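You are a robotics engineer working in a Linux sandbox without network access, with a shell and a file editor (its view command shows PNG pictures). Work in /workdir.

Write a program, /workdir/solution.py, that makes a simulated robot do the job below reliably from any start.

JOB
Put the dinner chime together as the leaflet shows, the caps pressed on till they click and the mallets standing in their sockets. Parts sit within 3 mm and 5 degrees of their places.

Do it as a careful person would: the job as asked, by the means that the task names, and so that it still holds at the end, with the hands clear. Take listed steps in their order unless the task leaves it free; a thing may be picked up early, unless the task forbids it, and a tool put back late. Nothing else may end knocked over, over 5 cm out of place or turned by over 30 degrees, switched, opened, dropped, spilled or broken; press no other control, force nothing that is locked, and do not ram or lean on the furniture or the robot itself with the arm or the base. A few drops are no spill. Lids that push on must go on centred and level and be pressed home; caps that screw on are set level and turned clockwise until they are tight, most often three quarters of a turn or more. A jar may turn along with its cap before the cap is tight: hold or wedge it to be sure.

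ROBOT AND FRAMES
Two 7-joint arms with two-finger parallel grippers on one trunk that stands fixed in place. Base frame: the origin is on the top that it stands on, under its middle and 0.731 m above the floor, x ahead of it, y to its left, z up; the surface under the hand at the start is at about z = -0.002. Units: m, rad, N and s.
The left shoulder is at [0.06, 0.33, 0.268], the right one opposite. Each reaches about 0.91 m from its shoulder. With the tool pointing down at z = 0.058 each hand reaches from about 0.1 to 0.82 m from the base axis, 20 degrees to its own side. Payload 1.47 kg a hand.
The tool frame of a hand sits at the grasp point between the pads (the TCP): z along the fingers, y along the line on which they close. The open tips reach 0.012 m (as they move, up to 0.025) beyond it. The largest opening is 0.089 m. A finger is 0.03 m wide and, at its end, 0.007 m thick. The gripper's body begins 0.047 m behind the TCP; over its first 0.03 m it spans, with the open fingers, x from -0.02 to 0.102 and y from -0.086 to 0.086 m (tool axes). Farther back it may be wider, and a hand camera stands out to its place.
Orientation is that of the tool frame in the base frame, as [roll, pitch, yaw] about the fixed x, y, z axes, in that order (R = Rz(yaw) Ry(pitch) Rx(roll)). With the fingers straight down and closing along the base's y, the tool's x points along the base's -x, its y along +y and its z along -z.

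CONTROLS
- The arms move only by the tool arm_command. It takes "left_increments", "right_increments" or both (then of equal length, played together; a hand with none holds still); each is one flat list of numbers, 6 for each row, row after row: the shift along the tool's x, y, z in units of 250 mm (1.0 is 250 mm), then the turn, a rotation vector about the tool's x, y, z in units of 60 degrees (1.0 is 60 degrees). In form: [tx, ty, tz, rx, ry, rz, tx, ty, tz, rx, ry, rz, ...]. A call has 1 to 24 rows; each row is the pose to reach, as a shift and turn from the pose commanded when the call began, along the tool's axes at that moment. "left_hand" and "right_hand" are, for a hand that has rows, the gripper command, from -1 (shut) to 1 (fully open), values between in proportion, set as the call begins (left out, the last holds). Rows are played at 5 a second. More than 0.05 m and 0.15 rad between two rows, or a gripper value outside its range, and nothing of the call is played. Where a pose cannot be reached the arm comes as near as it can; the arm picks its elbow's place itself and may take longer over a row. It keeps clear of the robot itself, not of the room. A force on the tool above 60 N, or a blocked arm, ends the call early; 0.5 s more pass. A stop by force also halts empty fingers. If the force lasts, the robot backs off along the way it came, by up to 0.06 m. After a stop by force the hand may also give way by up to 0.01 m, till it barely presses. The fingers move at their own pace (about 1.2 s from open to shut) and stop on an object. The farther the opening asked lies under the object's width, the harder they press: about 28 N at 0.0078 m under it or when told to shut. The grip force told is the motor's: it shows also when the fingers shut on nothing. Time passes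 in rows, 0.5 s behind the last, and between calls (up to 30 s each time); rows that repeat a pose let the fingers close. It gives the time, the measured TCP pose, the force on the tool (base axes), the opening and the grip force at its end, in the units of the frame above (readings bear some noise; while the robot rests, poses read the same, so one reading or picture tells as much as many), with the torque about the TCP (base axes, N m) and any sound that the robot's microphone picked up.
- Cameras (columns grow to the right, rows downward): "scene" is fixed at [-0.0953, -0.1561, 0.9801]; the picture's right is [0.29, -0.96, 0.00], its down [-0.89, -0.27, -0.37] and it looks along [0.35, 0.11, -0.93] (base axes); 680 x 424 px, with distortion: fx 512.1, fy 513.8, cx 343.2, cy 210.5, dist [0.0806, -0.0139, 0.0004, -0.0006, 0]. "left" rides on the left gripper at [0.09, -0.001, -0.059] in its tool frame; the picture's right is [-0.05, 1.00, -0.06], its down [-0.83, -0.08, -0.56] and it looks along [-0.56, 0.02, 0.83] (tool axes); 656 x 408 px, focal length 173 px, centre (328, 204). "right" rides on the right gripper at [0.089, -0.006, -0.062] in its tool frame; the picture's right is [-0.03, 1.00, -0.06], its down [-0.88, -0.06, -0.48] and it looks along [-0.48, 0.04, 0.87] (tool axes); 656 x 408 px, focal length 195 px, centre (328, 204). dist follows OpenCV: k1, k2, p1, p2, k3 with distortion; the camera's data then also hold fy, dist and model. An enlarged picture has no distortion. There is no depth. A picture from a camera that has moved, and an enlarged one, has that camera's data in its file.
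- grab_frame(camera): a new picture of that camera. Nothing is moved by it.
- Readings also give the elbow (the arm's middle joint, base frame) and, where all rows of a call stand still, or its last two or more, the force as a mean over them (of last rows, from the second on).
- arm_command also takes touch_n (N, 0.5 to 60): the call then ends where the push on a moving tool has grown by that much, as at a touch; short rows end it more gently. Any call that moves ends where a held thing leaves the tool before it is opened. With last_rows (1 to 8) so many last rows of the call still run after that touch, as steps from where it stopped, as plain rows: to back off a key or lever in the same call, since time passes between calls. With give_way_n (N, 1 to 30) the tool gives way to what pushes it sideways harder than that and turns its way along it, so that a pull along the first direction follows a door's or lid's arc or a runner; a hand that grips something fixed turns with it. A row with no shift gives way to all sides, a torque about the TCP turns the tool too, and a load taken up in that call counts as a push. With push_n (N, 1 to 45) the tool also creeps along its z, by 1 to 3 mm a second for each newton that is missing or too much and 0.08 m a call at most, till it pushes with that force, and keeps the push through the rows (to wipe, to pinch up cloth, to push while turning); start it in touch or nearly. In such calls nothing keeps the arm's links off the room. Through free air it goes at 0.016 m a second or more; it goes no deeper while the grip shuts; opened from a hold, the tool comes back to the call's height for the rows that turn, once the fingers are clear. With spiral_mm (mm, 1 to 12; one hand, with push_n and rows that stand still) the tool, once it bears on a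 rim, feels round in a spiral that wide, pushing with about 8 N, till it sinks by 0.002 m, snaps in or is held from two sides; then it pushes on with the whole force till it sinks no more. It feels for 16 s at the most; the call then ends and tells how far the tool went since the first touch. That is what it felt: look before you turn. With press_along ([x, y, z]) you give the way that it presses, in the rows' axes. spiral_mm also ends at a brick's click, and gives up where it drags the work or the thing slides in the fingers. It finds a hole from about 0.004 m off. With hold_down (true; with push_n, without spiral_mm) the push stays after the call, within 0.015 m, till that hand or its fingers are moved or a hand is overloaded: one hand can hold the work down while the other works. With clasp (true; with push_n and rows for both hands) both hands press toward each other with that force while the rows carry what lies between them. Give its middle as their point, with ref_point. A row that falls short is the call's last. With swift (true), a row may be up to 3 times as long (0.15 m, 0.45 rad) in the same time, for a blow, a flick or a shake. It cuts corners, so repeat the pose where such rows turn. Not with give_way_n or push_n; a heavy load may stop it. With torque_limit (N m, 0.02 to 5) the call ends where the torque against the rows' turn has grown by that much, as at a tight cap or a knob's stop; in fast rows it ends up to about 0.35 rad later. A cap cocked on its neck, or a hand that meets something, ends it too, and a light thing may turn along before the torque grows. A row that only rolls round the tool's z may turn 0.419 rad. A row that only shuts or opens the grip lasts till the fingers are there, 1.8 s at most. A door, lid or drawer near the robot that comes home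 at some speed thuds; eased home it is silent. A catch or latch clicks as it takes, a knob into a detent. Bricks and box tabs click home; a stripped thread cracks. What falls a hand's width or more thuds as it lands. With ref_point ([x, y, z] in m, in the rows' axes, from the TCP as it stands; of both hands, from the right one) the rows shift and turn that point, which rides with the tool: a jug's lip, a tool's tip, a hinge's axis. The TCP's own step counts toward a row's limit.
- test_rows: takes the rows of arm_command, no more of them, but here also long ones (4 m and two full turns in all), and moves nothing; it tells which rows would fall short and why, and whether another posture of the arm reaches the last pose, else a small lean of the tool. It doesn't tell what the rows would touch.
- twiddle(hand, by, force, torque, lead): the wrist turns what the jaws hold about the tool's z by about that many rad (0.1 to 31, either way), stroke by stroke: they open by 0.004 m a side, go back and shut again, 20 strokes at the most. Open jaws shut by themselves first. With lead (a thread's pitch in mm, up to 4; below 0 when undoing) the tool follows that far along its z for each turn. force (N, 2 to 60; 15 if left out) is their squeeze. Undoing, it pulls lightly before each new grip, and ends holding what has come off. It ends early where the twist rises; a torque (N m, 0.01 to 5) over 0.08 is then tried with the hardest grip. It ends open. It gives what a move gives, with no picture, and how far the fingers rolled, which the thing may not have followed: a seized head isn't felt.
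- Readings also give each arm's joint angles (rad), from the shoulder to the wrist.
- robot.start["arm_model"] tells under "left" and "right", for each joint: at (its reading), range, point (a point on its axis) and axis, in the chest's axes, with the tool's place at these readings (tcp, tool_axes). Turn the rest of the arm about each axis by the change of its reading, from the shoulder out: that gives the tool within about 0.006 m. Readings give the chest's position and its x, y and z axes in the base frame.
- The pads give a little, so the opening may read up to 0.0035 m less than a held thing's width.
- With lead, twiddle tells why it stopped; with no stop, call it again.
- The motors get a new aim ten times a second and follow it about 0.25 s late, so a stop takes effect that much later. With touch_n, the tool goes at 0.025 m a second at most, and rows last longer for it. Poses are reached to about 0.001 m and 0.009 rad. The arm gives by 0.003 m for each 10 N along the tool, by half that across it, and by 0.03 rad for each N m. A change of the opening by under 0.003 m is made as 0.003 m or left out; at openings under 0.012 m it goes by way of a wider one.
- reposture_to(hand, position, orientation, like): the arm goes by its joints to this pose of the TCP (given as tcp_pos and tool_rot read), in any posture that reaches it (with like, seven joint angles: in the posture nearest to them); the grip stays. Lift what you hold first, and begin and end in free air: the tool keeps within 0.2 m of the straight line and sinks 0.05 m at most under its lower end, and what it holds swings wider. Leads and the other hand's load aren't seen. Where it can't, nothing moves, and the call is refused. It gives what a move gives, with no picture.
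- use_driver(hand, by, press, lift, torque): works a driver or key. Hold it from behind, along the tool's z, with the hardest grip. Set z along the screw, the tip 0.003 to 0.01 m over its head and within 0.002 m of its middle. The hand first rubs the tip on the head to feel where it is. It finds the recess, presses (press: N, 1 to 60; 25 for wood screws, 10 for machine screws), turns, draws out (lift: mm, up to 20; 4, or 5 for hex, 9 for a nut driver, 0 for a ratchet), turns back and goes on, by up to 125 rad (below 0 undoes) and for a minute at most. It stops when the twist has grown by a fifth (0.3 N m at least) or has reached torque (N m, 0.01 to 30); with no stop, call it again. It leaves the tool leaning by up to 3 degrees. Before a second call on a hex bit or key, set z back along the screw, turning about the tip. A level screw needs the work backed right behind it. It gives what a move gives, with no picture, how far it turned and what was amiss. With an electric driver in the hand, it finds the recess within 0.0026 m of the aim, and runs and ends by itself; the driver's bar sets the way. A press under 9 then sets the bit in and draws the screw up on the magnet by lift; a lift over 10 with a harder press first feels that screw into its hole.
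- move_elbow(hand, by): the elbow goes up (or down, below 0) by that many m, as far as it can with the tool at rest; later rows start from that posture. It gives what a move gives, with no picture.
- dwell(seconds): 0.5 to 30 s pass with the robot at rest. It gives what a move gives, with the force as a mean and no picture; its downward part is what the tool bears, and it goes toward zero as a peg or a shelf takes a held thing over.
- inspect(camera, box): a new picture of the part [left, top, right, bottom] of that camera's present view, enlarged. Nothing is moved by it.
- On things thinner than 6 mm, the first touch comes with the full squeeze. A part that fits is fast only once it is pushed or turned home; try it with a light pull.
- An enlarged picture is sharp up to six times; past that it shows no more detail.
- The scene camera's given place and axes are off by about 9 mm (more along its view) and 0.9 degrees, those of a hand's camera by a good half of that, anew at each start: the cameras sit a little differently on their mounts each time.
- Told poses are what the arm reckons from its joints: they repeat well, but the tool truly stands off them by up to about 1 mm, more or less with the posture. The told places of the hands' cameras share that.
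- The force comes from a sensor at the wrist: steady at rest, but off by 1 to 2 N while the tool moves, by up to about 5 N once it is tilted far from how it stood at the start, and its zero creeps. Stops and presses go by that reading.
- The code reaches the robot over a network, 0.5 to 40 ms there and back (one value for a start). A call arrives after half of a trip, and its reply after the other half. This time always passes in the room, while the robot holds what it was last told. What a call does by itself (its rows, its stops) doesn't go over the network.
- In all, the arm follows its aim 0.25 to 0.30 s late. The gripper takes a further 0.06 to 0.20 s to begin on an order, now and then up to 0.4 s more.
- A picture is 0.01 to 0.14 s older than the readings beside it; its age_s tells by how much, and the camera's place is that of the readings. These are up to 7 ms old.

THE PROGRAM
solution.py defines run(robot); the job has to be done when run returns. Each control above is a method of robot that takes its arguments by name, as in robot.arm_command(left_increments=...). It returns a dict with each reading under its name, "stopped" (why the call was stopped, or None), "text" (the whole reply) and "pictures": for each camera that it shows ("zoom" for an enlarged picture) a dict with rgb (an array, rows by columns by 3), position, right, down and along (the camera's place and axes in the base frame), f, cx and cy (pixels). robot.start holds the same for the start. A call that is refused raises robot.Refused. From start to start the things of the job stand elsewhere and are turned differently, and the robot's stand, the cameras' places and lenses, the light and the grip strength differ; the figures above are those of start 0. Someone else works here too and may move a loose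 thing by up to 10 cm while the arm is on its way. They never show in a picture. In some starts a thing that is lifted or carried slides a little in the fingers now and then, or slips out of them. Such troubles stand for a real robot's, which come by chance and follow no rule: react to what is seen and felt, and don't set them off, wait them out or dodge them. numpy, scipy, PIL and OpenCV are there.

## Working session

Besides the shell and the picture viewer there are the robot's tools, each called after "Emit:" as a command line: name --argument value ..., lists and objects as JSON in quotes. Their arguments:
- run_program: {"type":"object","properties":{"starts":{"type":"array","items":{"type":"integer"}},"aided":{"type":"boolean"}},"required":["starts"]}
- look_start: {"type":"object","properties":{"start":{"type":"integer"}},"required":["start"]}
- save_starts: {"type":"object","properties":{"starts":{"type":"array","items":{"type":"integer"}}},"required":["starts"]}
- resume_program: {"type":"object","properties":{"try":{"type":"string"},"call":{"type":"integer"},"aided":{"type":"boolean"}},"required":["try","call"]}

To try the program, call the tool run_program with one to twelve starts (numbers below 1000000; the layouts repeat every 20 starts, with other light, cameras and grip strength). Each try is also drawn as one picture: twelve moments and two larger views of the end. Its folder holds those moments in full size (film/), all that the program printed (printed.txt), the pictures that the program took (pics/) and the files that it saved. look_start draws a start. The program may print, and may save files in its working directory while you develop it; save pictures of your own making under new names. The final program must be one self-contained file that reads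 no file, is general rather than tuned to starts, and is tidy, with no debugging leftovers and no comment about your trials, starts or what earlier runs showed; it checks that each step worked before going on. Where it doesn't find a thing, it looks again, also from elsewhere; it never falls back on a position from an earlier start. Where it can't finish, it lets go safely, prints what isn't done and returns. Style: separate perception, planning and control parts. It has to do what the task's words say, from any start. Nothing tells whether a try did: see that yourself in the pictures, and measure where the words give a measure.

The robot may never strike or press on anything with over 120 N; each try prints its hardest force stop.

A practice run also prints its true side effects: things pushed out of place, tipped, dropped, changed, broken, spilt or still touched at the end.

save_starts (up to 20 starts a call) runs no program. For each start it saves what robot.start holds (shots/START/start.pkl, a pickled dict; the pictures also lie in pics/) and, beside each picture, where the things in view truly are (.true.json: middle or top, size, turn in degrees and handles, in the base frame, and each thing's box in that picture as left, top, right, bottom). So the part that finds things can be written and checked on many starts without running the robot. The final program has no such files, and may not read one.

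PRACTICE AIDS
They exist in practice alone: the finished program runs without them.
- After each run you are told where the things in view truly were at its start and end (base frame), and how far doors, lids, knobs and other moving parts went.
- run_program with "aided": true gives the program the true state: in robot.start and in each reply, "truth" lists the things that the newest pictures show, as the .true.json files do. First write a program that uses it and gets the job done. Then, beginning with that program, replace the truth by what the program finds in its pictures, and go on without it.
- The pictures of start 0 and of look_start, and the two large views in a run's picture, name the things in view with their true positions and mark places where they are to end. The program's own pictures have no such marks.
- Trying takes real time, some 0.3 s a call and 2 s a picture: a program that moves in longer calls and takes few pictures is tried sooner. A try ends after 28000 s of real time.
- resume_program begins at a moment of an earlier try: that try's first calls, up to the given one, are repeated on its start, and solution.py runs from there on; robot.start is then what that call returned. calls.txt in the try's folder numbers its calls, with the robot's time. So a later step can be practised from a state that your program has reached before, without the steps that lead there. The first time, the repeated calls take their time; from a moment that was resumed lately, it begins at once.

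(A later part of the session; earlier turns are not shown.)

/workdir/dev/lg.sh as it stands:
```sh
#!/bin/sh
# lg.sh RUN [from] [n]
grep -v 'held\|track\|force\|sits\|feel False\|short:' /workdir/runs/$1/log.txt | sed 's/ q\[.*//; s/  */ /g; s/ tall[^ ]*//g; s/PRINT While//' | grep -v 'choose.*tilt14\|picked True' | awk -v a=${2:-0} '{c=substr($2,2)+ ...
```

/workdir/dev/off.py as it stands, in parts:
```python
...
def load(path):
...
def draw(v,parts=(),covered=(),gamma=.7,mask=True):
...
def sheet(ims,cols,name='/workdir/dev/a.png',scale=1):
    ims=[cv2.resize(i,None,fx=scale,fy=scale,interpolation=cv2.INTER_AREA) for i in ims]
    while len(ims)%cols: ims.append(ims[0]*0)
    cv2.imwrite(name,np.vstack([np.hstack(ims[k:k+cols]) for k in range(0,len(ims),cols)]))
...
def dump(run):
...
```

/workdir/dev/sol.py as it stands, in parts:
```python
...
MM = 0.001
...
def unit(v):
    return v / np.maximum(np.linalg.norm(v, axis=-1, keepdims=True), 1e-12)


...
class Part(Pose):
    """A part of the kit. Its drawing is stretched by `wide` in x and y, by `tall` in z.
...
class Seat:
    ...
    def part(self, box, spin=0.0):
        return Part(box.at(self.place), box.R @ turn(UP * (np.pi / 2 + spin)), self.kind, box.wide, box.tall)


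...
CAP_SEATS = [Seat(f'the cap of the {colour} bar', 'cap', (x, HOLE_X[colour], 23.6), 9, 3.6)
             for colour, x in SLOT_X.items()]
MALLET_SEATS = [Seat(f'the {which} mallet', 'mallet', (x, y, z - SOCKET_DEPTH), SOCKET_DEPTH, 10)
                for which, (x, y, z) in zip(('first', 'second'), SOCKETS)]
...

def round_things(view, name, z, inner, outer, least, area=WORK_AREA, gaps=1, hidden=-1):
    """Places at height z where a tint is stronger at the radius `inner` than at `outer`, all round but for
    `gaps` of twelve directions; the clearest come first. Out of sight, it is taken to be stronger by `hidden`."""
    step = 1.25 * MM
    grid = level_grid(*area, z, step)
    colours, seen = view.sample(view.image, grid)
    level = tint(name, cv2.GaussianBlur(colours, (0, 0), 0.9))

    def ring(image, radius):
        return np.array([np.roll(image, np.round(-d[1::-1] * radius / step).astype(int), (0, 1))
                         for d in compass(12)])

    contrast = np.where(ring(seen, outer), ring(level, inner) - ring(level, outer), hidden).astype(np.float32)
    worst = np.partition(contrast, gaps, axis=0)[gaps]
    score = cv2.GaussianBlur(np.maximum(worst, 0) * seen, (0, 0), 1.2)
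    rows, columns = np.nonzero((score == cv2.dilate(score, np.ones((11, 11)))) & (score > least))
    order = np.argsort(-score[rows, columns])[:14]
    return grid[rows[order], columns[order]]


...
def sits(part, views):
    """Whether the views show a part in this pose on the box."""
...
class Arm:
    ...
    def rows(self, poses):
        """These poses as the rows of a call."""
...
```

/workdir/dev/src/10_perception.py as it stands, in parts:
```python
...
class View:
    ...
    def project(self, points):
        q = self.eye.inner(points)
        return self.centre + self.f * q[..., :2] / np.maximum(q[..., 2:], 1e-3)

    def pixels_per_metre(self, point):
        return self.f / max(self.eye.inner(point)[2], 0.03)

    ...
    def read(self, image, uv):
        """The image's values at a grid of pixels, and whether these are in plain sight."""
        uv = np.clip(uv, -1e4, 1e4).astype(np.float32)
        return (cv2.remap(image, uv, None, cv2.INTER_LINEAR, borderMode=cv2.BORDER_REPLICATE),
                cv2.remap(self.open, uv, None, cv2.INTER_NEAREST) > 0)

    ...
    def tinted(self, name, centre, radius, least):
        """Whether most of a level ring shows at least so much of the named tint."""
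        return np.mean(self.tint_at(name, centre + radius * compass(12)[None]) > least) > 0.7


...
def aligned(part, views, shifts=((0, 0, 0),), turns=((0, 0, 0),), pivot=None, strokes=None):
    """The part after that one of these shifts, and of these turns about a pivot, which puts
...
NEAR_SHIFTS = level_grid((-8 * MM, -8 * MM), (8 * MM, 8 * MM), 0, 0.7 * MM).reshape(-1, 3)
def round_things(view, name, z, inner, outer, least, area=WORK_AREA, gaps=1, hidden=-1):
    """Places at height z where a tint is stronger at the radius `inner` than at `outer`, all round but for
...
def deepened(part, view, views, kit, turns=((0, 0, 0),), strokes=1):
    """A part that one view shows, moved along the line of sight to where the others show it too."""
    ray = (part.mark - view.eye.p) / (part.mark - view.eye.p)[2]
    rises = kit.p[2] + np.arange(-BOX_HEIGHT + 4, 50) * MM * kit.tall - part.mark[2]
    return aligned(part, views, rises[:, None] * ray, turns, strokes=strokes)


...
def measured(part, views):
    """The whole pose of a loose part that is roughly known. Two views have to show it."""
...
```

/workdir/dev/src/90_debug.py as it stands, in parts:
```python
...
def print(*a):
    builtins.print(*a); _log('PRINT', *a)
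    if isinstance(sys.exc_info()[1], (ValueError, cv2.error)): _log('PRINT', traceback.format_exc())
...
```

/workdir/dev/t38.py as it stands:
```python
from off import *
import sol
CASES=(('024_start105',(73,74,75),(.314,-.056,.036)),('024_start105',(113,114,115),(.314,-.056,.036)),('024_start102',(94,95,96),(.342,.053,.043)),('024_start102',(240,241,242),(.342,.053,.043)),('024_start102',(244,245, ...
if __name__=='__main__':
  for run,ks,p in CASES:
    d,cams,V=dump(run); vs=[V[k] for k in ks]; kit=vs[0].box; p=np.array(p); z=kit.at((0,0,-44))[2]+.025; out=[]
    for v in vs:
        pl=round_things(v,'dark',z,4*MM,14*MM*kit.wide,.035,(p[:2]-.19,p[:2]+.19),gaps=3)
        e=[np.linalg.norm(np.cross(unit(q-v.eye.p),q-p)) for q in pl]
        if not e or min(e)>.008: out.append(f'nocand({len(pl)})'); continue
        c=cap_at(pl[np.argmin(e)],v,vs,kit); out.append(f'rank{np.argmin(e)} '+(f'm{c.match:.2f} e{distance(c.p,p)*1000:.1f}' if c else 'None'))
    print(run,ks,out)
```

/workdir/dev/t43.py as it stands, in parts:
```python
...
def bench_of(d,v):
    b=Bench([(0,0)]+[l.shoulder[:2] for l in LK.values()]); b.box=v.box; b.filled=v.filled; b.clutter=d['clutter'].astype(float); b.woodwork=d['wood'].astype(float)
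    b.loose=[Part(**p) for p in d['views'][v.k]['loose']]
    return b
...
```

```bash
cd /workdir/dev && awk '{c=substr($2,2)+0; if (c>=322 && c<=400) print}' ../runs/040_start185/log.txt | cut -c1-230; cat off.py; cat t43.py; cat resume.py
```

```text
 557.9 c322 v90  choose left cost2.9 rank0 [ 276.  -128.    92.5] h-178 tilt-12 roll0 top94 q[-0.5 -0.4  0.8  2.9  0.6  0.8  0. ]
 557.9 c322 v90 HARNESS drop blue [ 7.4 36.3 64.9]
 566.9 c326 v90 PRINT While fitting the blue bar: it has slipped out of the fingers.
 574.3 c330 v90  choose right cost1.5 rank0 [ 348.4 -186.4  243.5] h-20 tilt14 roll0 top308 q[-0.1 -0.7 -0.1  2.4 -0.1  1.4 -2.1]
 584.1 c337 v93 ROUND [298.8 -74.2 113.4] ['blue m1.00 at[296.4 -57.6  43.2] err[-0.5 -0.6  0.2] tilt34.3/35 dyaw0.3']
 584.1 c338 v93  choose right cost1.3 rank0 [ 353.7 -140.4  157.7] h-20 tilt14 roll0 top243 q[ 0.3 -0.4  0.1  2.3  0.2  1.4 -2.5]
 595.4 c344 v96 examine blue m0.94 at[296.5 -57.5  42.8] err[-0.4 -0.5 -0.1] tilt35.3/35 dyaw0.2
 595.4 c344 v96  tight 16.0
 595.4 c345 v96  choose right cost54.6 rank0 [361.2 -42.3  60.1] h-2 tilt13 roll-35 top158 q[ 0.3 -0.2  0.1  2.4  0.2  1.1 -2.5]
 606.3 c348 v96   feel False of-19.8 z100.3 w39.2 F[-0.3  0.   0.1]
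 606.3 c349 v97  hover True blue m0.81 at[296.8 -57.5  42.8] err[-0.1 -0.6 -0.1] tilt35.3/35 dyaw0.1
 612.1 c351 v97   feel False of-40.0 z60.3 w39.2 F[-0.4 -0.2  0.4]
 615.5 c353 v97  picked True
 615.5 c354 v97  choose right cost6.2 rank0 [ 337.3 -125.6   93. ] h2 tilt15 roll-0 top96 q[ 0.6  0.6  0.3  1.8 -0.3  1.5 -2. ]
 619.0 c356 v98  held blue m1.00 at[ 267.2 -128.5   59.2] err[ 0.  -0.5 -0.3] tilt13.7/14 dyaw-0.5 moved [-5.2 -0.  13.4] [ -0.  -13.8  -0.2] w27.2/27.3
 619.0 c357 v99  track True box m1.00 at[262.  -69.2  29.2] err[-1.  -0.2 -0.3] tilt0.0/0 dyaw0.4
 620.9 c359 v100  held blue m0.98 at[ 266.  -129.3   58.5] err[-0.2 -0.2 -0. ] tilt13.1/13 dyaw-0.4 moved [-8.3  0.2 12.1] [ -0.1 -13.3  -0.1] w27.2/27.3
 620.9 c360 v101  track True box m1.00 at[262.3 -69.2  29.2] err[-0.7 -0.2 -0.3] tilt0.0/0 dyaw0.3
 622.7 c362 v102  held blue m1.00 at[ 266.6 -128.9   58.6] err[-0.6  0.1 -0.9] tilt13.1/13 dyaw0.1 moved [-10.4  -0.1   9.1] [ -0.2 -13.   -0.1] w27.2/27.3
 622.7 c363 v103  track True box m1.00 at[262.7 -69.2  29.2] err[-0.3 -0.2 -0.3] tilt0.0/0 dyaw0.3
 624.6 c365 v104  held blue m1.00 at[ 266.7 -129.4   59.4] err[-0.4 -0.3  0.9] tilt13.3/13 dyaw-0.4 moved [-11.3   0.2   5.7] [ -0.2 -13.1  -0.1] w27.2/27.3
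 624.6 c366 v105  track True box m0.97 at[262.2 -69.1  29.2] err[-0.8 -0.1 -0.3] tilt0.0/0 dyaw0.3
 626.5 c368 v106  held blue m0.92 at[ 263.9 -129.3   56.4] err[-2.4 -0.2 -2.1] tilt11.8/13 dyaw-0.4 moved [-15.3  -0.1   7.3] [  0.1 -11.9  -0. ] w27.2/27.3
 626.5 c369 v107  track True box m0.98 at[262.7 -68.8  29.2] err[-0.3  0.2 -0.3] tilt0.0/0 dyaw0.2
 627.9 c370 v107   reply stopped in row 2 (right hand): the arm was blocked (hand on something outside); the commanded pose is now the measured one {}
 627.9 c370 v107 PRINT While fitting the blue bar: the right arm was stopped on its way.
 638.0 c374 v107 UNWOUND right
 651.5 c378 v107   feel True of-308.3 z210.8 w27.2 F[0.4 0.1 1.1]
 654.5 c380 v107   reply None {'heard': 'thud'}
 654.5 c380 v107 SET DOWN
 654.5 c381 v107  choose right cost6.0 rank0 [ 300.1 -346.9  268.1] h-160 tilt-20 roll0 top268 q[ 0.2 -0.8 -0.3  2.6 -0.2  1.3 -1.9]
 663.7 c388 v110 examine None
 663.7 c389 v110  choose right cost5.8 rank0 [ 270.3 -296.   251.9] h-120 tilt-20 roll0 top268 q[-0.  -0.5  0.1  2.4 -0.1  1.6 -0.3]
 673.2 c395 v113 ROUND [ 318.2 -394.2  125.1] []
 700.1 c398 v113  choose left cost3.5 rank0 [451.4 329.5 260.4] h60 tilt0 roll0 top308 q[-0.3 -0.7  0.   2.4  0.   1.4 -2.2]
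import pickle, glob, time, sys, warnings
src=''.join(open(f).read() for f in sorted(glob.glob('/workdir/dev/src/[0-8]*.py')))
open('/workdir/dev/sol.py','w').write(src)
sys.path.insert(0,'/workdir/dev')
from sol import *
def load(path):
    d=pickle.load(open(path,'rb')); cams={}; views=[]
    for side,(Rm,tm,f) in d['mount'].items():
        pic=dict(right=Rm[:,0],down=Rm[:,1],along=Rm[:,2],position=tm,f=f,rgb=np.zeros((408,656,3)))
        cams[side]=Camera(pic,Pose(np.zeros(3),np.eye(3)))
    for e in d['log']:
        if 'read' not in e: continue
        s=e['side']; r=e['read'][s]
        tool=Pose(np.array(r[s+'_tcp_pos']),Rotation.from_euler('xyz',r[s+'_tool_rot']).as_matrix())
        v=View(e['pic'],cams[s],tool,r[s+'_width']); v.tag=e['tag']; v.side=s; views.append(v)
    return d,cams,views
def draw(v,parts=(),covered=(),gamma=.7,mask=True):
    im=(255*np.clip(v.rgb/v.camera.white/255,0,1)**gamma).astype(np.uint8)[:,:,::-1].copy()
    if mask: im[cv2.morphologyEx(v.open,cv2.MORPH_GRADIENT,np.ones((2,2)))>0]=(255,0,255)
    for p in parts:
        if p is None: continue
        for st in (box_strokes(p,v,covered,True) if p.kind=="box" else outline(p,v)):
            for q in v.project(p.at(st[0])).round().astype(int):
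                if 0<=q[0]<im.shape[1] and 0<=q[1]<im.shape[0]: im[q[1],q[0]]=(0,255,0)
    return im
def sheet(ims,cols,name='/workdir/dev/a.png',scale=1):
    ims=[cv2.resize(i,None,fx=scale,fy=scale,interpolation=cv2.INTER_AREA) for i in ims]
    while len(ims)%cols: ims.append(ims[0]*0)
    cv2.imwrite(name,np.vstack([np.hstack(ims[k:k+cols]) for k in range(0,len(ims),cols)]))
def yaw(p): return np.degrees(np.arctan2(p.R[1,0],p.R[0,0]))
np.set_printoptions(suppress=True,linewidth=200,precision=3)
ALL={s.name:s for s in BAR_SEATS+CAP_SEATS+MALLET_SEATS}
def dump(run):
    d=pickle.load(open(glob.glob(f'/workdir/runs/{run}/dump.pkl')[0],'rb')); cams={}; views=[]
    for side,c in d['cams'].items():
        p,R=c['mount']; cam=cams[side]=Camera(dict(right=R[:,0],down=R[:,1],along=R[:,2],position=p,f=c['f'],rgb=np.zeros((408,656,3))),Pose(np.zeros(3),np.eye(3)))
        cam.error,cam.white=c['error'],c['white']
    class L(dict):
        def __missing__(s,k):
            e=d['views'][k]; p,R=e['told']
            v=View(dict(right=R[:,0],down=R[:,1],along=R[:,2],position=p,f=e['f'],cx=e['centre'][0]+.5,cy=e['centre'][1]+.5,rgb=cv2.imdecode(e['rgb'],1)),cams[e['side']],Pose(*e['tool']),e['width'])
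            v.side,v.truth,v.pinch,v.k=e['side'],e['truth'],e['pinch'],k
            v.load=e['load'] and Part(**e['load']); v.box=e['box'] and Part(**e['box']); v.filled=[ALL[n] for n in e['filled']]; v.covered=[x.kind for x in v.filled if x in BAR_SEATS]
            s[k]=v; return v
    return d,cams,L()
from t38 import *
st=pickle.load(open('/workdir/shots/0/start.pkl','rb'))
chest=Pose(np.array(st['chest position']),np.transpose(st['chest axes']))
LK={s:Linkage(st['arm_model'][s],chest) for s in ('left','right')}
def pose(p):
    lean = swing(-UP, p.R[:, 2])
    return f'{p.p*1000} h{np.degrees(bearing(-lean.T @ p.R[:, 0])):.0f} tilt{np.degrees(np.arcsin(p.R[2, 0])):.0f}'
def bench_of(d,v):
    b=Bench([(0,0)]+[l.shoulder[:2] for l in LK.values()]); b.box=v.box; b.filled=v.filled; b.clutter=d['clutter'].astype(float); b.woodwork=d['wood'].astype(float)
    b.loose=[Part(**p) for p in d['views'][v.k]['loose']]
    return b
np.set_printoptions(precision=1)
if __name__=='__main__':
  for run,ks,p in CASES:
    d,cams,V=dump(run); v=V[ks[0]]; kit=v.box; p=np.array(p); b=bench_of(d,v)
    for R in (swing(UP,kit.R[:,0]),swing(UP,-kit.R[:,0]),swing(UP,kit.R[:,1]),np.eye(3)):
        c=Part(p,R,'cap',kit.wide,kit.tall); b.loose=[c]; room=b.room(c); t=time.time()
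        o=grips(c); ti=tightness(o,room,[]); lk=LK['left' if p[1]>0 else 'right']
        co=grip_costs(o,ti,c,[],room,lk,np.array([.8,-.4,-.7,2.1,-.2,1.3,0])); k=co.argmin()
        print(ks,c.R[:,2]@kit.R,f'tight{ti.min():.0f} best{co[k]:.0f} t{ti[k]:.0f} g{o[k].cost:.0f}',pose(o[k].tool),o[k].tool.inner(p)*1000,f'{time.time()-t:.1f}s')
"""resume.py RUN CALL [extra.py]: builds a dev solution.py that takes over the state of an earlier try"""
import sys,re,pickle,base64,zlib,glob,numpy as np
run,call=sys.argv[1],int(sys.argv[2])
d=pickle.load(open(f'/workdir/runs/{run}/dump.pkl','rb')); st=pickle.load(open('/workdir/shots/0/start.pkl','rb'))
if 'call' in d['views'][0]: e=[e for e in d['views'] if e['call']<=call][-1]
else: e=d['views'][[int(m[2]) for l in open(f'/workdir/runs/{run}/log.txt') if (m:=re.search(r' c(\d+) v(\d+)',l)) and int(m[1])<=call][-1]]
filled=[l.split('SEATED ')[1].strip() for l in open(f'/workdir/runs/{run}/log.txt') if 'SEATED' in l and int(re.search(r' c(\d+) ',l)[1])<=call]
S=dict(cams=d['cams'],clutter=d['clutter'].astype(np.float16),wood=d['wood'],box=e['box'],filled=sorted(set(e['filled']+filled)),loose=e.get('loose',[]),arm_model=st['arm_model'],load=e['load'],pinch=e['pinch'],side=e['side'])
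if e['load']: S['taken']=max([p for p in [x for x in d['views'] if x['call']<=call and not x['load']][-1]['loose'] if p['kind']==e['load']['kind']],key=lambda p:-abs(p['tall']-e['load']['tall']))
blob=base64.b85encode(zlib.compress(pickle.dumps(S))).decode()
src=''.join(open(f).read() for f in sorted(glob.glob('/workdir/dev/src/*.py')))
src+=f'''
import base64, zlib
_S = pickle.loads(zlib.decompress(base64.b85decode({blob!r})))
_STATE['calls'] = {call}
def _bearings(self):
    b = self.bench
    b.box, b.clutter, b.woodwork, b.loose = Part(**_S['box']), _S['clutter'].astype(float), _S['wood'].astype(float), [Part(**p) for p in _S['loose']]
    b.filled = [s for s in BAR_SEATS + CAP_SEATS + MALLET_SEATS if s.name in _S['filled']]
    _JOB[0].clicked = [s for s in b.filled if s in CAP_SEATS]
    for a in self.arms: a.camera.error, a.camera.white = _S['cams'][a.side]['error'], _S['cams'][a.side]['white']
    for a in self.arms:
        if _S['load'] and a.side == _S['side'] and a.holds(Part(**_S['load'])): a.load, a.pinch, _JOB[0].taken_from = Part(**_S['load']), _S['pinch'], Part(**_S['taken'])
    Arm.unwind = _unwind
_unwind = Arm.unwind; Arm.unwind = lambda s: None; Scout.get_bearings = _bearings
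_run2 = run
def run(robot):
    pics = {{k: dict(position=c['mount'][0], right=c['mount'][1][:, 0], down=c['mount'][1][:, 1], along=c['mount'][1][:, 2], f=c['f'], rgb=np.zeros((408, 656, 3))) for k, c in _S['cams'].items()}}
    r = robot.dwell(seconds=0.5); _STATE['calls'] += 1
    for k, p in pics.items():
        R = Rotation.from_euler('xyz', r[k + '_tool_rot']).as_matrix()
        for n in ('position', 'right', 'down', 'along'): p[n] = R @ p[n]
        p['position'] = p['position'] + r[k + '_tcp_pos']
    robot.start = dict(r, pictures=pics, arm_model=_S['arm_model'])
    _run2(robot)
'''
if len(sys.argv)>3: src+=open(sys.argv[3]).read()
open('/workdir/solution.py','w').write(src); compile(src,'s','exec'); print(len(src),S['filled'])
```

View /workdir/runs/040_start185/film.png

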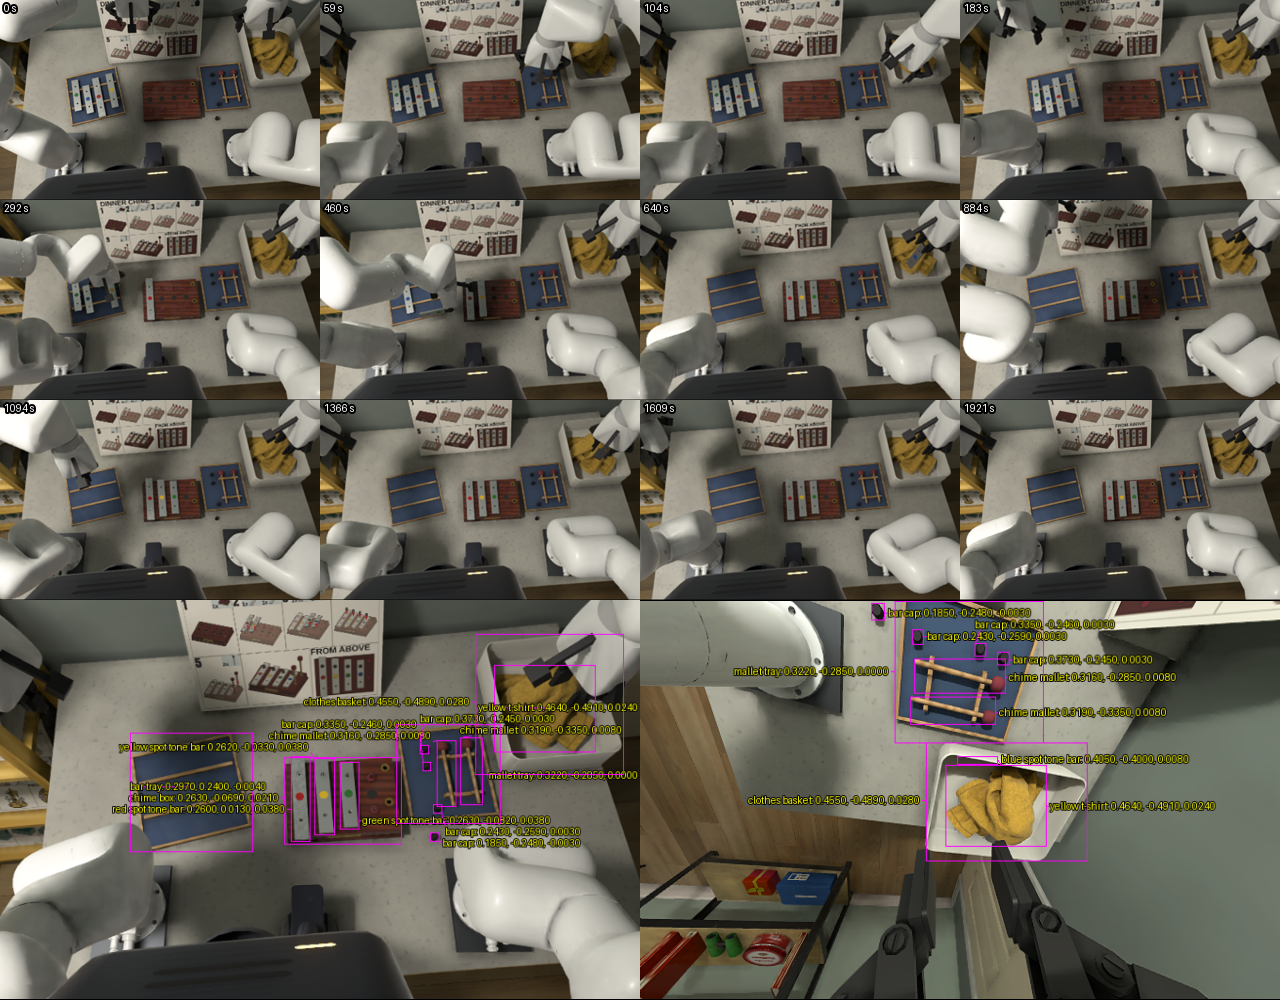

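```bash
cd /workdir/dev && cat > t60.py <<'E'
import pickle,glob,re,numpy as np
np.set_printoptions(precision=1,suppress=True)
for f in sorted(glob.glob('/workdir/runs/0[2-4]*/dump.pkl')):
    try: d=pickle.load(open(f,'rb'))
    except Exception as e: continue
    run=f.split('/')[-2]; prev=None; log=open(f.replace('dump.pkl','log.txt')).read().split('\n')
    for k,e in enumerate(d['views']):
        L=e['load']
        if L and L['kind'] not in('cap','mallet') and e.get('pinch') is not None and not prev:
            al=((e['pinch']-L['p'])@L['R'])*1000
            if abs(al[0])>20:
                j=k
                while j<len(d['views']) and d['views'][j]['load']: j+=1
                sw=[re.findall(r'moved \[.*?\] \[(.*?)\]',l)[0].split()[1] for l in log if ' held ' in l and k<=int(l.split()[2][1:])<j]
                end=[' '.join(l.split()[3:])[:60] for l in log if ('SEATED' in l or 'PRINT' in l or 'SET DOWN' in l) and l.split()[2]==f'v{j-1}'][:1]
                print(run,L['kind'],f'along{al[0]:.0f}',sw,end)
        prev=L
E
python t60.py
```

```text
020_start1 blue along64 ['-0.4'] ['SEATED the blue bar']
023_start16 blue along-28 ['0.4'] ['SEATED the blue bar']
024_start102 red along-87 ['-4.7', '-0.1'] ['SEATED the red bar']
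024_start105 red along-85 ['0.2'] ['SEATED the red bar']
029_start108 yellow along-28 ['3.5', '0.1'] ['SEATED the yellow bar']
037_start163 red along-91 ['0.2', '-0.'] ['SEATED the red bar']
037_start164 yellow along60 ['0.3'] ['SEATED the yellow bar']
037_start172 yellow along-30 ['-0.1'] ['SEATED the yellow bar']
037_start172 blue along64 ['0.4'] ['SEATED the blue bar']
040_start175 red along-72 ['-0.2'] ['SEATED the red bar']
040_start175 green along69 ['-0.'] ['SEATED the green bar']
040_start175 blue along-43 ['0.1'] ['SEATED the blue bar']
040_start180 red along-76 ['0.'] ['SEATED the red bar']
040_start180 green along45 ['0.2'] ['SEATED the green bar']
040_start180 blue along48 ['-0.1'] ['SEATED the blue bar']
040_start185 red along27 ['0.'] ['SEATED the red bar']
040_start185 blue along59 ['-13.8', '-13.3', '-13.', '-13.1', '-11.9'] ['PRINT While fitting the blue bar: the right arm was stopped ']
```

```bash
cd /workdir/dev && ./lg.sh 040_start175 739 48 170; echo; n=$(grep HARNESS ../runs/040_start176/log.txt | grep cap | head -1 | awk '{print substr($2,2)}'); awk -v a=$n '{c=substr($2,2)+0; if (c>=a && c<a+100) print}' ../runs/040_start176/log.txt | grep 'ROUND\|examine\|PRINT\|HARN' | sed 's/  */ /g' | cut -c1-420
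```

```text
 c739 v166 choose right cost3.9 rank0 [336.2 -53.3 135.8] h107 tilt62 roll0 top155
 c739 v166 HARNESS drop mallet [103.8 57.2 118.1]
 c742 v166 reply None {'heard': 'thud'}
 c744 v166 fitting the first mallet: it has slipped out of the fingers.
 c751 v169 ROUND [ 362.9 -142.9 174.9] ['mallet m0.91 at[ 225.8 -342.8 16.8] err[-0. 0. 0.4] tilt90.3/90
 c752 v169 choose right cost3.7 rank0 [ 349.7 -265.8 147. ] h100 tilt0 roll0 top245
 c759 v172 examine mallet m0.94 at[ 225.8 -343. 16. ] err[-0.1 0. -0.1] tilt90.1/90
 c759 v172 tight 0.0
 c760 v172 choose right cost12.8 rank0 [ 319.5 -337.4 35.9] h10 tilt49 roll10 top147
 c765 v173 hover True mallet m0.87 at[ 225.2 -343. 16. ] err[-0.7 -0. -0.1] tilt90.1/90
 c770 v173 choose right cost1.9 rank0 [ 378.4 -196.5 156.4] h106 tilt-40 roll0 top155
 c770 v173 HARNESS drop mallet [114.7 58.4 118.2]
 c775 v173 fitting the first mallet: it has slipped out of the fingers.
 c783 v176 ROUND [ 365.3 -153.2 175. ] []
 c784 v176 choose right cost5.6 rank0 [ 214.1 -253.4 257.3] h-160 tilt-20 roll0 top257
 c791 v179 ROUND [ 200. -360. 0.] []
 c792 v179 choose right cost3.1 rank0 [ 360.8 -258.8 260.1] h160 tilt0 roll0 top260
 c798 v182 ROUND [ 360. -360. 0.] []
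 c806 v185 ROUND [ 200. -120. 0.] []
 c813 v188 ROUND [ 360. -120. 0.] []
 c823 v191 ROUND [200. 120. 0.] []
 c830 v194 ROUND [360. 120. 0.] []
 c831 v194 choose left cost7.5 rank0 [292.4 433.6 263.5] h160 tilt-20 roll0 top263
 c838 v197 ROUND [200. 360. 0.] []
 c839 v197 choose left cost3.9 rank0 [459.7 331.1 270. ] h60 tilt0 roll0 top270
 c846 v200 ROUND [360. 360. 0.] []
 c846 v200 fitting the first mallet: it is not to be found.
 c849 v200 choose right cost5.7 rank0 [ 189.8 -235.8 257.3] h-160 tilt-20 roll0 top308
 c856 v203 ROUND [ 175.7 -342.4 0. ] []
 c857 v203 choose right cost3.1 rank0 [ 301.9 -247. 260.1] h180 tilt0 roll0 top260
 c863 v206 ROUND [ 335.7 -342.4 0. ] []
 c871 v209 ROUND [ 175.7 -102.4 0. ] []
 c878 v212 ROUND [ 335.7 -102.4 0. ] []
 c888 v215 ROUND [175.7 137.6 0. ] []
 c895 v218 ROUND [335.7 137.6 0. ] []
 c896 v218 choose left cost7.5 rank0 [268.1 451.3 263.5] h160 tilt-20 roll0 top263
 c903 v221 ROUND [175.7 377.6 0. ] []
 c904 v221 choose left cost6.3 rank0 [445.7 334.5 263.5] h100 tilt-20 roll0 top264
 c910 v224 ROUND [335.7 377.6 0. ] []
 c910 v224 fitting the first mallet: it is not to be found.
 c913 v224 choose right cost5.6 rank0 [ 223.4 -281.9 257.3] h-160 tilt-20 roll0 top308
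 c920 v227 ROUND [ 209.3 -388.5 0. ] []
 c921 v227 choose right cost4.0 rank0 [ 404.6 -293.7 260.1] h140 tilt0 roll0 top260
 c927 v230 ROUND [ 369.3 -388.5 0. ] ['mallet m0.97 at[ 598.5 -193. 0.1] err[-0.5 -1.1 -0.9] tilt86.9/87
 c928 v230 choose right cost22.0 rank0 [ 636.5 -323.7 200.7] h60 tilt-20 roll0 top260
 c936 v232 fitting the first mallet: the right arm does not hold its pose.
 c937 v232 choose right cost7.1 rank0 [ 223.4 -281.9 257.3] h-160 tilt-20 roll0 top257
 c945 v235 ROUND [ 209.3 -388.5 0. ] []

 659.7 c388 v103 HARNESS drop cap [-97.5 37.1 66.5]
 667.1 c392 v103 PRINT While fitting the cap of the red bar: it has slipped out of the fingers.
 675.0 c399 v106 ROUND [168.4 -39.1 126.6] ['cap m1.00 at[ 90.6 -210.3 5.7] err[-0.4 -0.3 -0.3] tilt0.0/0', 'cap m1.00 at[ 70. -171.2 5.9] err[ 0. -0.2 -0.1] tilt0.0/0', 'cap m0.98 at[ 338.7 -186.2 11.8] err[-0.3 -0.2 0.8] tilt0.0/0', 'cap m0.78 at[421.1 1.7 15.4] err[ 82.1 187.7 4.4] tilt98.1/0']
 692.2 c408 v109 examine cap m0.94 at[ 91.1 -209. 6.6] err[0.1 1. 0.6] tilt0.1/0
 711.7 c418 v110 HARNESS drop cap [-83.8 44.9 69.2]
 719.3 c422 v110 PRINT While fitting the cap of the red bar: it has slipped out of the fingers.
 730.8 c430 v113 ROUND [157.6 -27.7 130. ] ['cap m1.00 at[ 70.1 -170.9 5.9] err[ 0.1 0.1 -0.1] tilt0.0/0', 'cap m0.82 at[153.3 -28.8 65.4] err[ 0.3 0.2 -0.6] tilt78.8/23', 'cap m0.81 at[174.5 76.7 49.5] err[ 21.5 105.7 -16.5] tilt0.0/23', 'cap m0.98 at[ 338.7 -186.2 11.8] err[-0.3 -0.2 0.8] tilt0.0/0', 'cap m0.78 at[421.1 1.7 15.4] err[ 82.1 187.7 4.4] tilt98.1/0']
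 743.6 c437 v116 examine cap m1.00 at[ 69.8 -170.9 5.7] err[-0.2 0.1 -0.3] tilt0.1/0
 800.5 c483 v127 PRINT While fitting the cap of the red bar: the right arm does not hold its pose.
```

```bash
cd /workdir/dev && cat > t61.py <<'E'
from off import *
d,cams,V=dump('040_start176')
for k in (104,111,118):
    print(k,[ (np.round(np.array(t['centre'])*1000),t.get('tilt')) for t in V[k].truth if t['name']=='bar cap'])
print([s.part(V[111].box).p*1000 for s in CAP_SEATS])
def crop(v,p,r=45):
    u=v.project(np.array(p)).round().astype(int); im=draw(v,mask=False); im=cv2.copyMakeBorder(im,200,200,200,200,0); u+=200
    return cv2.resize(im[u[1]-r:u[1]+r,u[0]-r:u[0]+r],(300,300),interpolation=cv2.INTER_CUBIC)
p=(.154,-.030,.06)
sheet([crop(V[k],p) for k in (104,105,106,111,112,113)]+[crop(V[118],p,150),crop(V[119],p,80)],4)
E
python t61.py
```

```text
104 [(array([  91., -210.,    6.]), 0), (array([  70., -171.,    6.]), 0), (array([168., -39.,  60.]), 0), (array([ 339., -186.,   11.]), 0)]
111 [(array([153., -29.,  66.]), 23), (array([  70., -171.,    6.]), 0), (array([168., -39.,  60.]), 0), (array([ 339., -186.,   11.]), 0)]
118 [(array([153., -29.,  66.]), 23), (array([154., -29.,  85.]), 0), (array([168., -39.,  60.]), 0), (array([ 339., -186.,   11.]), 0)]
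[array([153.606, -29.162,  62.696]), array([146.035,  19.222,  62.696]), array([137.469,  67.329,  62.696]), array([128.406, 115.298,  62.696])]
```

View /workdir/dev/a.png

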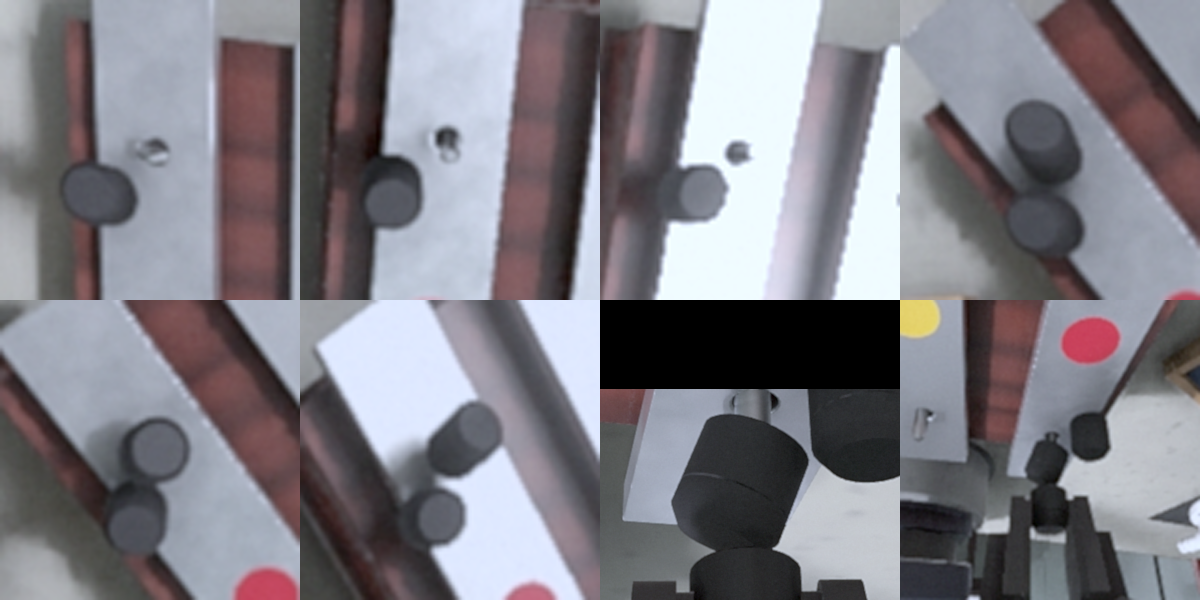

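```bash
cd /workdir/dev && cat > t62.py <<'E'
from t43 import *
d,cams,V=dump('040_start176')
vs=[V[k] for k in (104,105,106)]; kit=vs[0].box; b=bench_of(d,vs[0])
place=np.array([.17,-.039]); area=np.array([place-.19,place+.19]); z=b.table+.025
T=np.array([.168,-.039,.060])
for v in vs:
    ps=round_things(v,'dark',z,4*MM,14*MM*kit.wide,.035,area,3,0)
    ds=[np.linalg.norm(np.cross(unit(p-v.eye.p),T-p))*1000 for p in ps]
    print(len(ps),np.round(ds), v.pixels_per_metre(T)/1000, 'scale',(v.eye.p[2]-z)/(v.eye.p[2]-T[2]))
    for p,x in zip(ps,ds):
        if x<10:
            cap = aligned(Part(p, np.eye(3), 'cap', kit.wide, kit.tall), [v], NEAR_SHIFTS, strokes=1)
            print('  al',cap.match,v.tinted('grey', cap.p, 4 * MM, -0.08))
            c=deepened(cap,v,vs,kit); print('  deep',c.p*1000,c.match); c=measured(c,vs); print('  meas',c.p*1000,c.match)
c=measured(Part(T,np.eye(3),'cap',kit.wide,kit.tall),vs); print(c.p*1000,c.match)
E
python t62.py
```

```text
14 [132. 113. 107.  36. 168.  96. 107. 127. 147. 154. 143. 120.  95. 121.] 1.2085588805803866 scale 1.1332766384920119
14 [145. 159. 147. 100.  84. 125.  84.  41. 138.  89. 120.  87.  46.  41.] 1.3050125184024215 scale 1.1334718829179697
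14 [189. 138. 157.  73. 123. 101.  43. 109. 108.  98.  71. 120.  31.  10.] 1.1790337292174118 scale 1.1333772292307058
  al 0.6410009264945984 True
  deep [169.4 -45.4  46. ] 0.639470100402832
  meas [169.3 -45.7  43.7] 0.6937500000000001
[168.3 -39.5  61. ] 0.81875
```

```bash
cd /workdir/dev && cat > t62.py <<'E'
from t43 import *
import sol,inspect
exec(inspect.getsource(sol.round_things).replace('[:14]','[:200]').replace('return grid[rows[order], columns[order]]','return grid[rows[order], columns[order]], score[rows, columns][order]').replace('def round_things','def rt'),sol.__dict__)
d,cams,V=dump('040_start176')
vs=[V[k] for k in (104,105,106)]; kit=vs[0].box; b=bench_of(d,vs[0])
place=np.array([.17,-.039]); area=np.array([place-.19,place+.19]); z=b.table+.025
T=np.array([.168,-.039,.060]); ims=[]
for v in vs:
    ps,sc=sol.rt(v,'dark',z,4*MM,14*MM*kit.wide,.035,area,3,0)
    ds=np.array([np.linalg.norm(np.cross(unit(p-v.eye.p),T-p))*1000 for p in ps])
    print(len(ps),ds.argmin(),ds.min(),sc[ds.argmin()]*100,sc[:30]*100)
    im=draw(v)
    for k,q in enumerate(v.project(ps).round().astype(int)): cv2.circle(im,tuple(map(int,q)),6,(0,0,255) if k<14 else (0,255,0),1)
    ims.append(im)
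sheet(ims[:2],2)
E
python t62.py
```

```text
36 16 3.9108390972454252 5.0165834 [19.2 17.5 17.3  9.7  7.7  6.9  6.8  6.7  6.2  5.6  5.3  5.3  5.3  5.2  5.2  5.1  5.   5.   4.9  4.8  4.8  4.7  4.5  4.5  4.3  4.2  4.2  4.2  4.1  4. ]
31 17 8.048925969597967 6.8470135 [21.  16.6 16.1 11.   9.9  9.9  9.7  9.7  9.6  9.5  8.9  8.9  8.7  8.4  8.1  7.7  7.3  6.8  6.8  6.1  5.4  5.1  4.7  4.6  4.6  4.6  4.5  4.5  4.4  4.3]
40 27 3.147573967168864 5.5691147 [19.  17.9 17.1 11.9 11.6 10.8 10.5 10.   9.8  9.8  9.3  8.6  8.   6.9  6.9  6.6  6.4  6.4  6.3  6.2  6.2  6.1  6.   6.   6.   5.8  5.7  5.6  5.5  5.3]
```

View /workdir/dev/a.png

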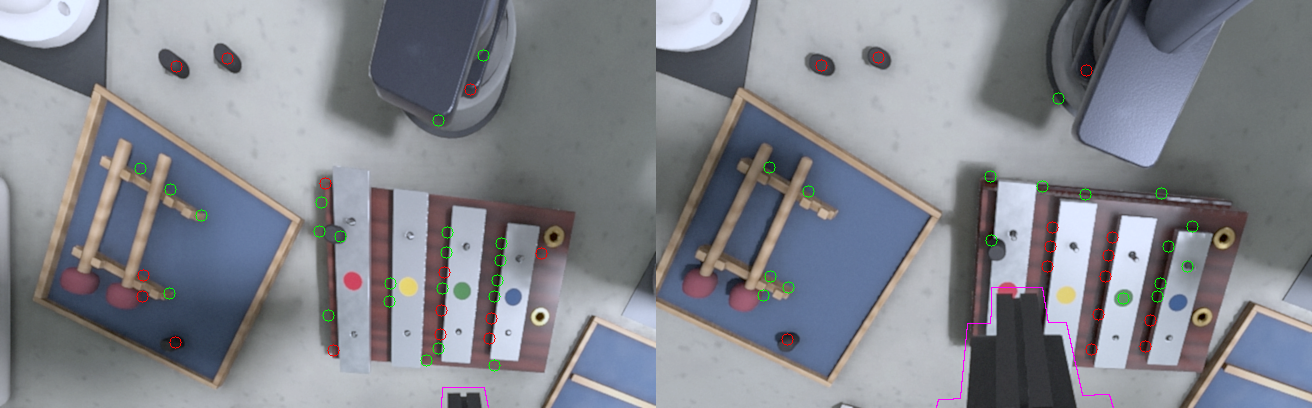

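```bash
cd /workdir/dev && cat ed.py && cp -r src src_v4 && cat > t63.py <<'E'
from off import *
import sol,re
last={}
f0=sol.fit
def f(*a,**k):
    last['r']=r=f0(*a,**k); return r
sol.fit=f
out=[];outc=[]
for path in sorted(glob.glob('/workdir/runs/0[2-4]*/dump.pkl')):
    run=path.split('/')[-2]
    ks=sorted({int(l.split()[2][1:]) for l in open(path.replace('dump.pkl','log.txt')) if ' sits ' in l})
    if not ks: continue
    try:
        d,cams,V=dump(run)
        for k in ks:
            vs=[V[j] for j in (k-2,k-1,k)]
            for s in MALLET_SEATS:
                if s not in vs[0].filled:
                    ok=sits(s.part(vs[2].box),vs); out.append(round(last['r'].match,2))
                    if ok: print('FALSE POSITIVE',run,k,s.name,last['r'].match)
    except Exception as e: print(run,repr(e)[:80])
print(len(out),sorted(out)[-15:])
E
python t63.py 2>&1 | tail -20; grep -h ' sits ' ../runs/0[2-4]*/log.txt | grep mallet | awk '{print $5,$7}' | sort | uniq -c | head -8
```

```text
import glob
def sub(old,new,count=1):
    hits=[(f,open(f).read()) for f in sorted(glob.glob('/workdir/dev/src/*.py'))]
    hits=[(f,s) for f,s in hits if old in s]
    n=sum(s.count(old) for f,s in hits)
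    assert n==count or count==0 and n, (n,old[:80])
    for f,s in hits: open(f,'w').write(s.replace(old,new))
def block(start,end,new):
    hits=[(f,open(f).read()) for f in sorted(glob.glob('/workdir/dev/src/*.py'))]
    hits=[(f,s) for f,s in hits if start in s]
    assert len(hits)==1 and hits[0][1].count(start)==1,start
    f,s=hits[0]; a=s.index(start); b=s.index(end,a+len(start)) if end else len(s)
    open(f,'w').write(s[:a]+new+s[b:])
152 [0.17, 0.17, 0.18, 0.19, 0.19, 0.19, 0.2, 0.2, 0.2, 0.21, 0.22, 0.23, 0.23, 0.24, 0.25]
      1 True m0.54
      2 True m0.63
      1 True m0.65
      1 True m0.66
      1 True m0.67
      4 True m0.68
      6 True m0.69
      1 True m0.70
```

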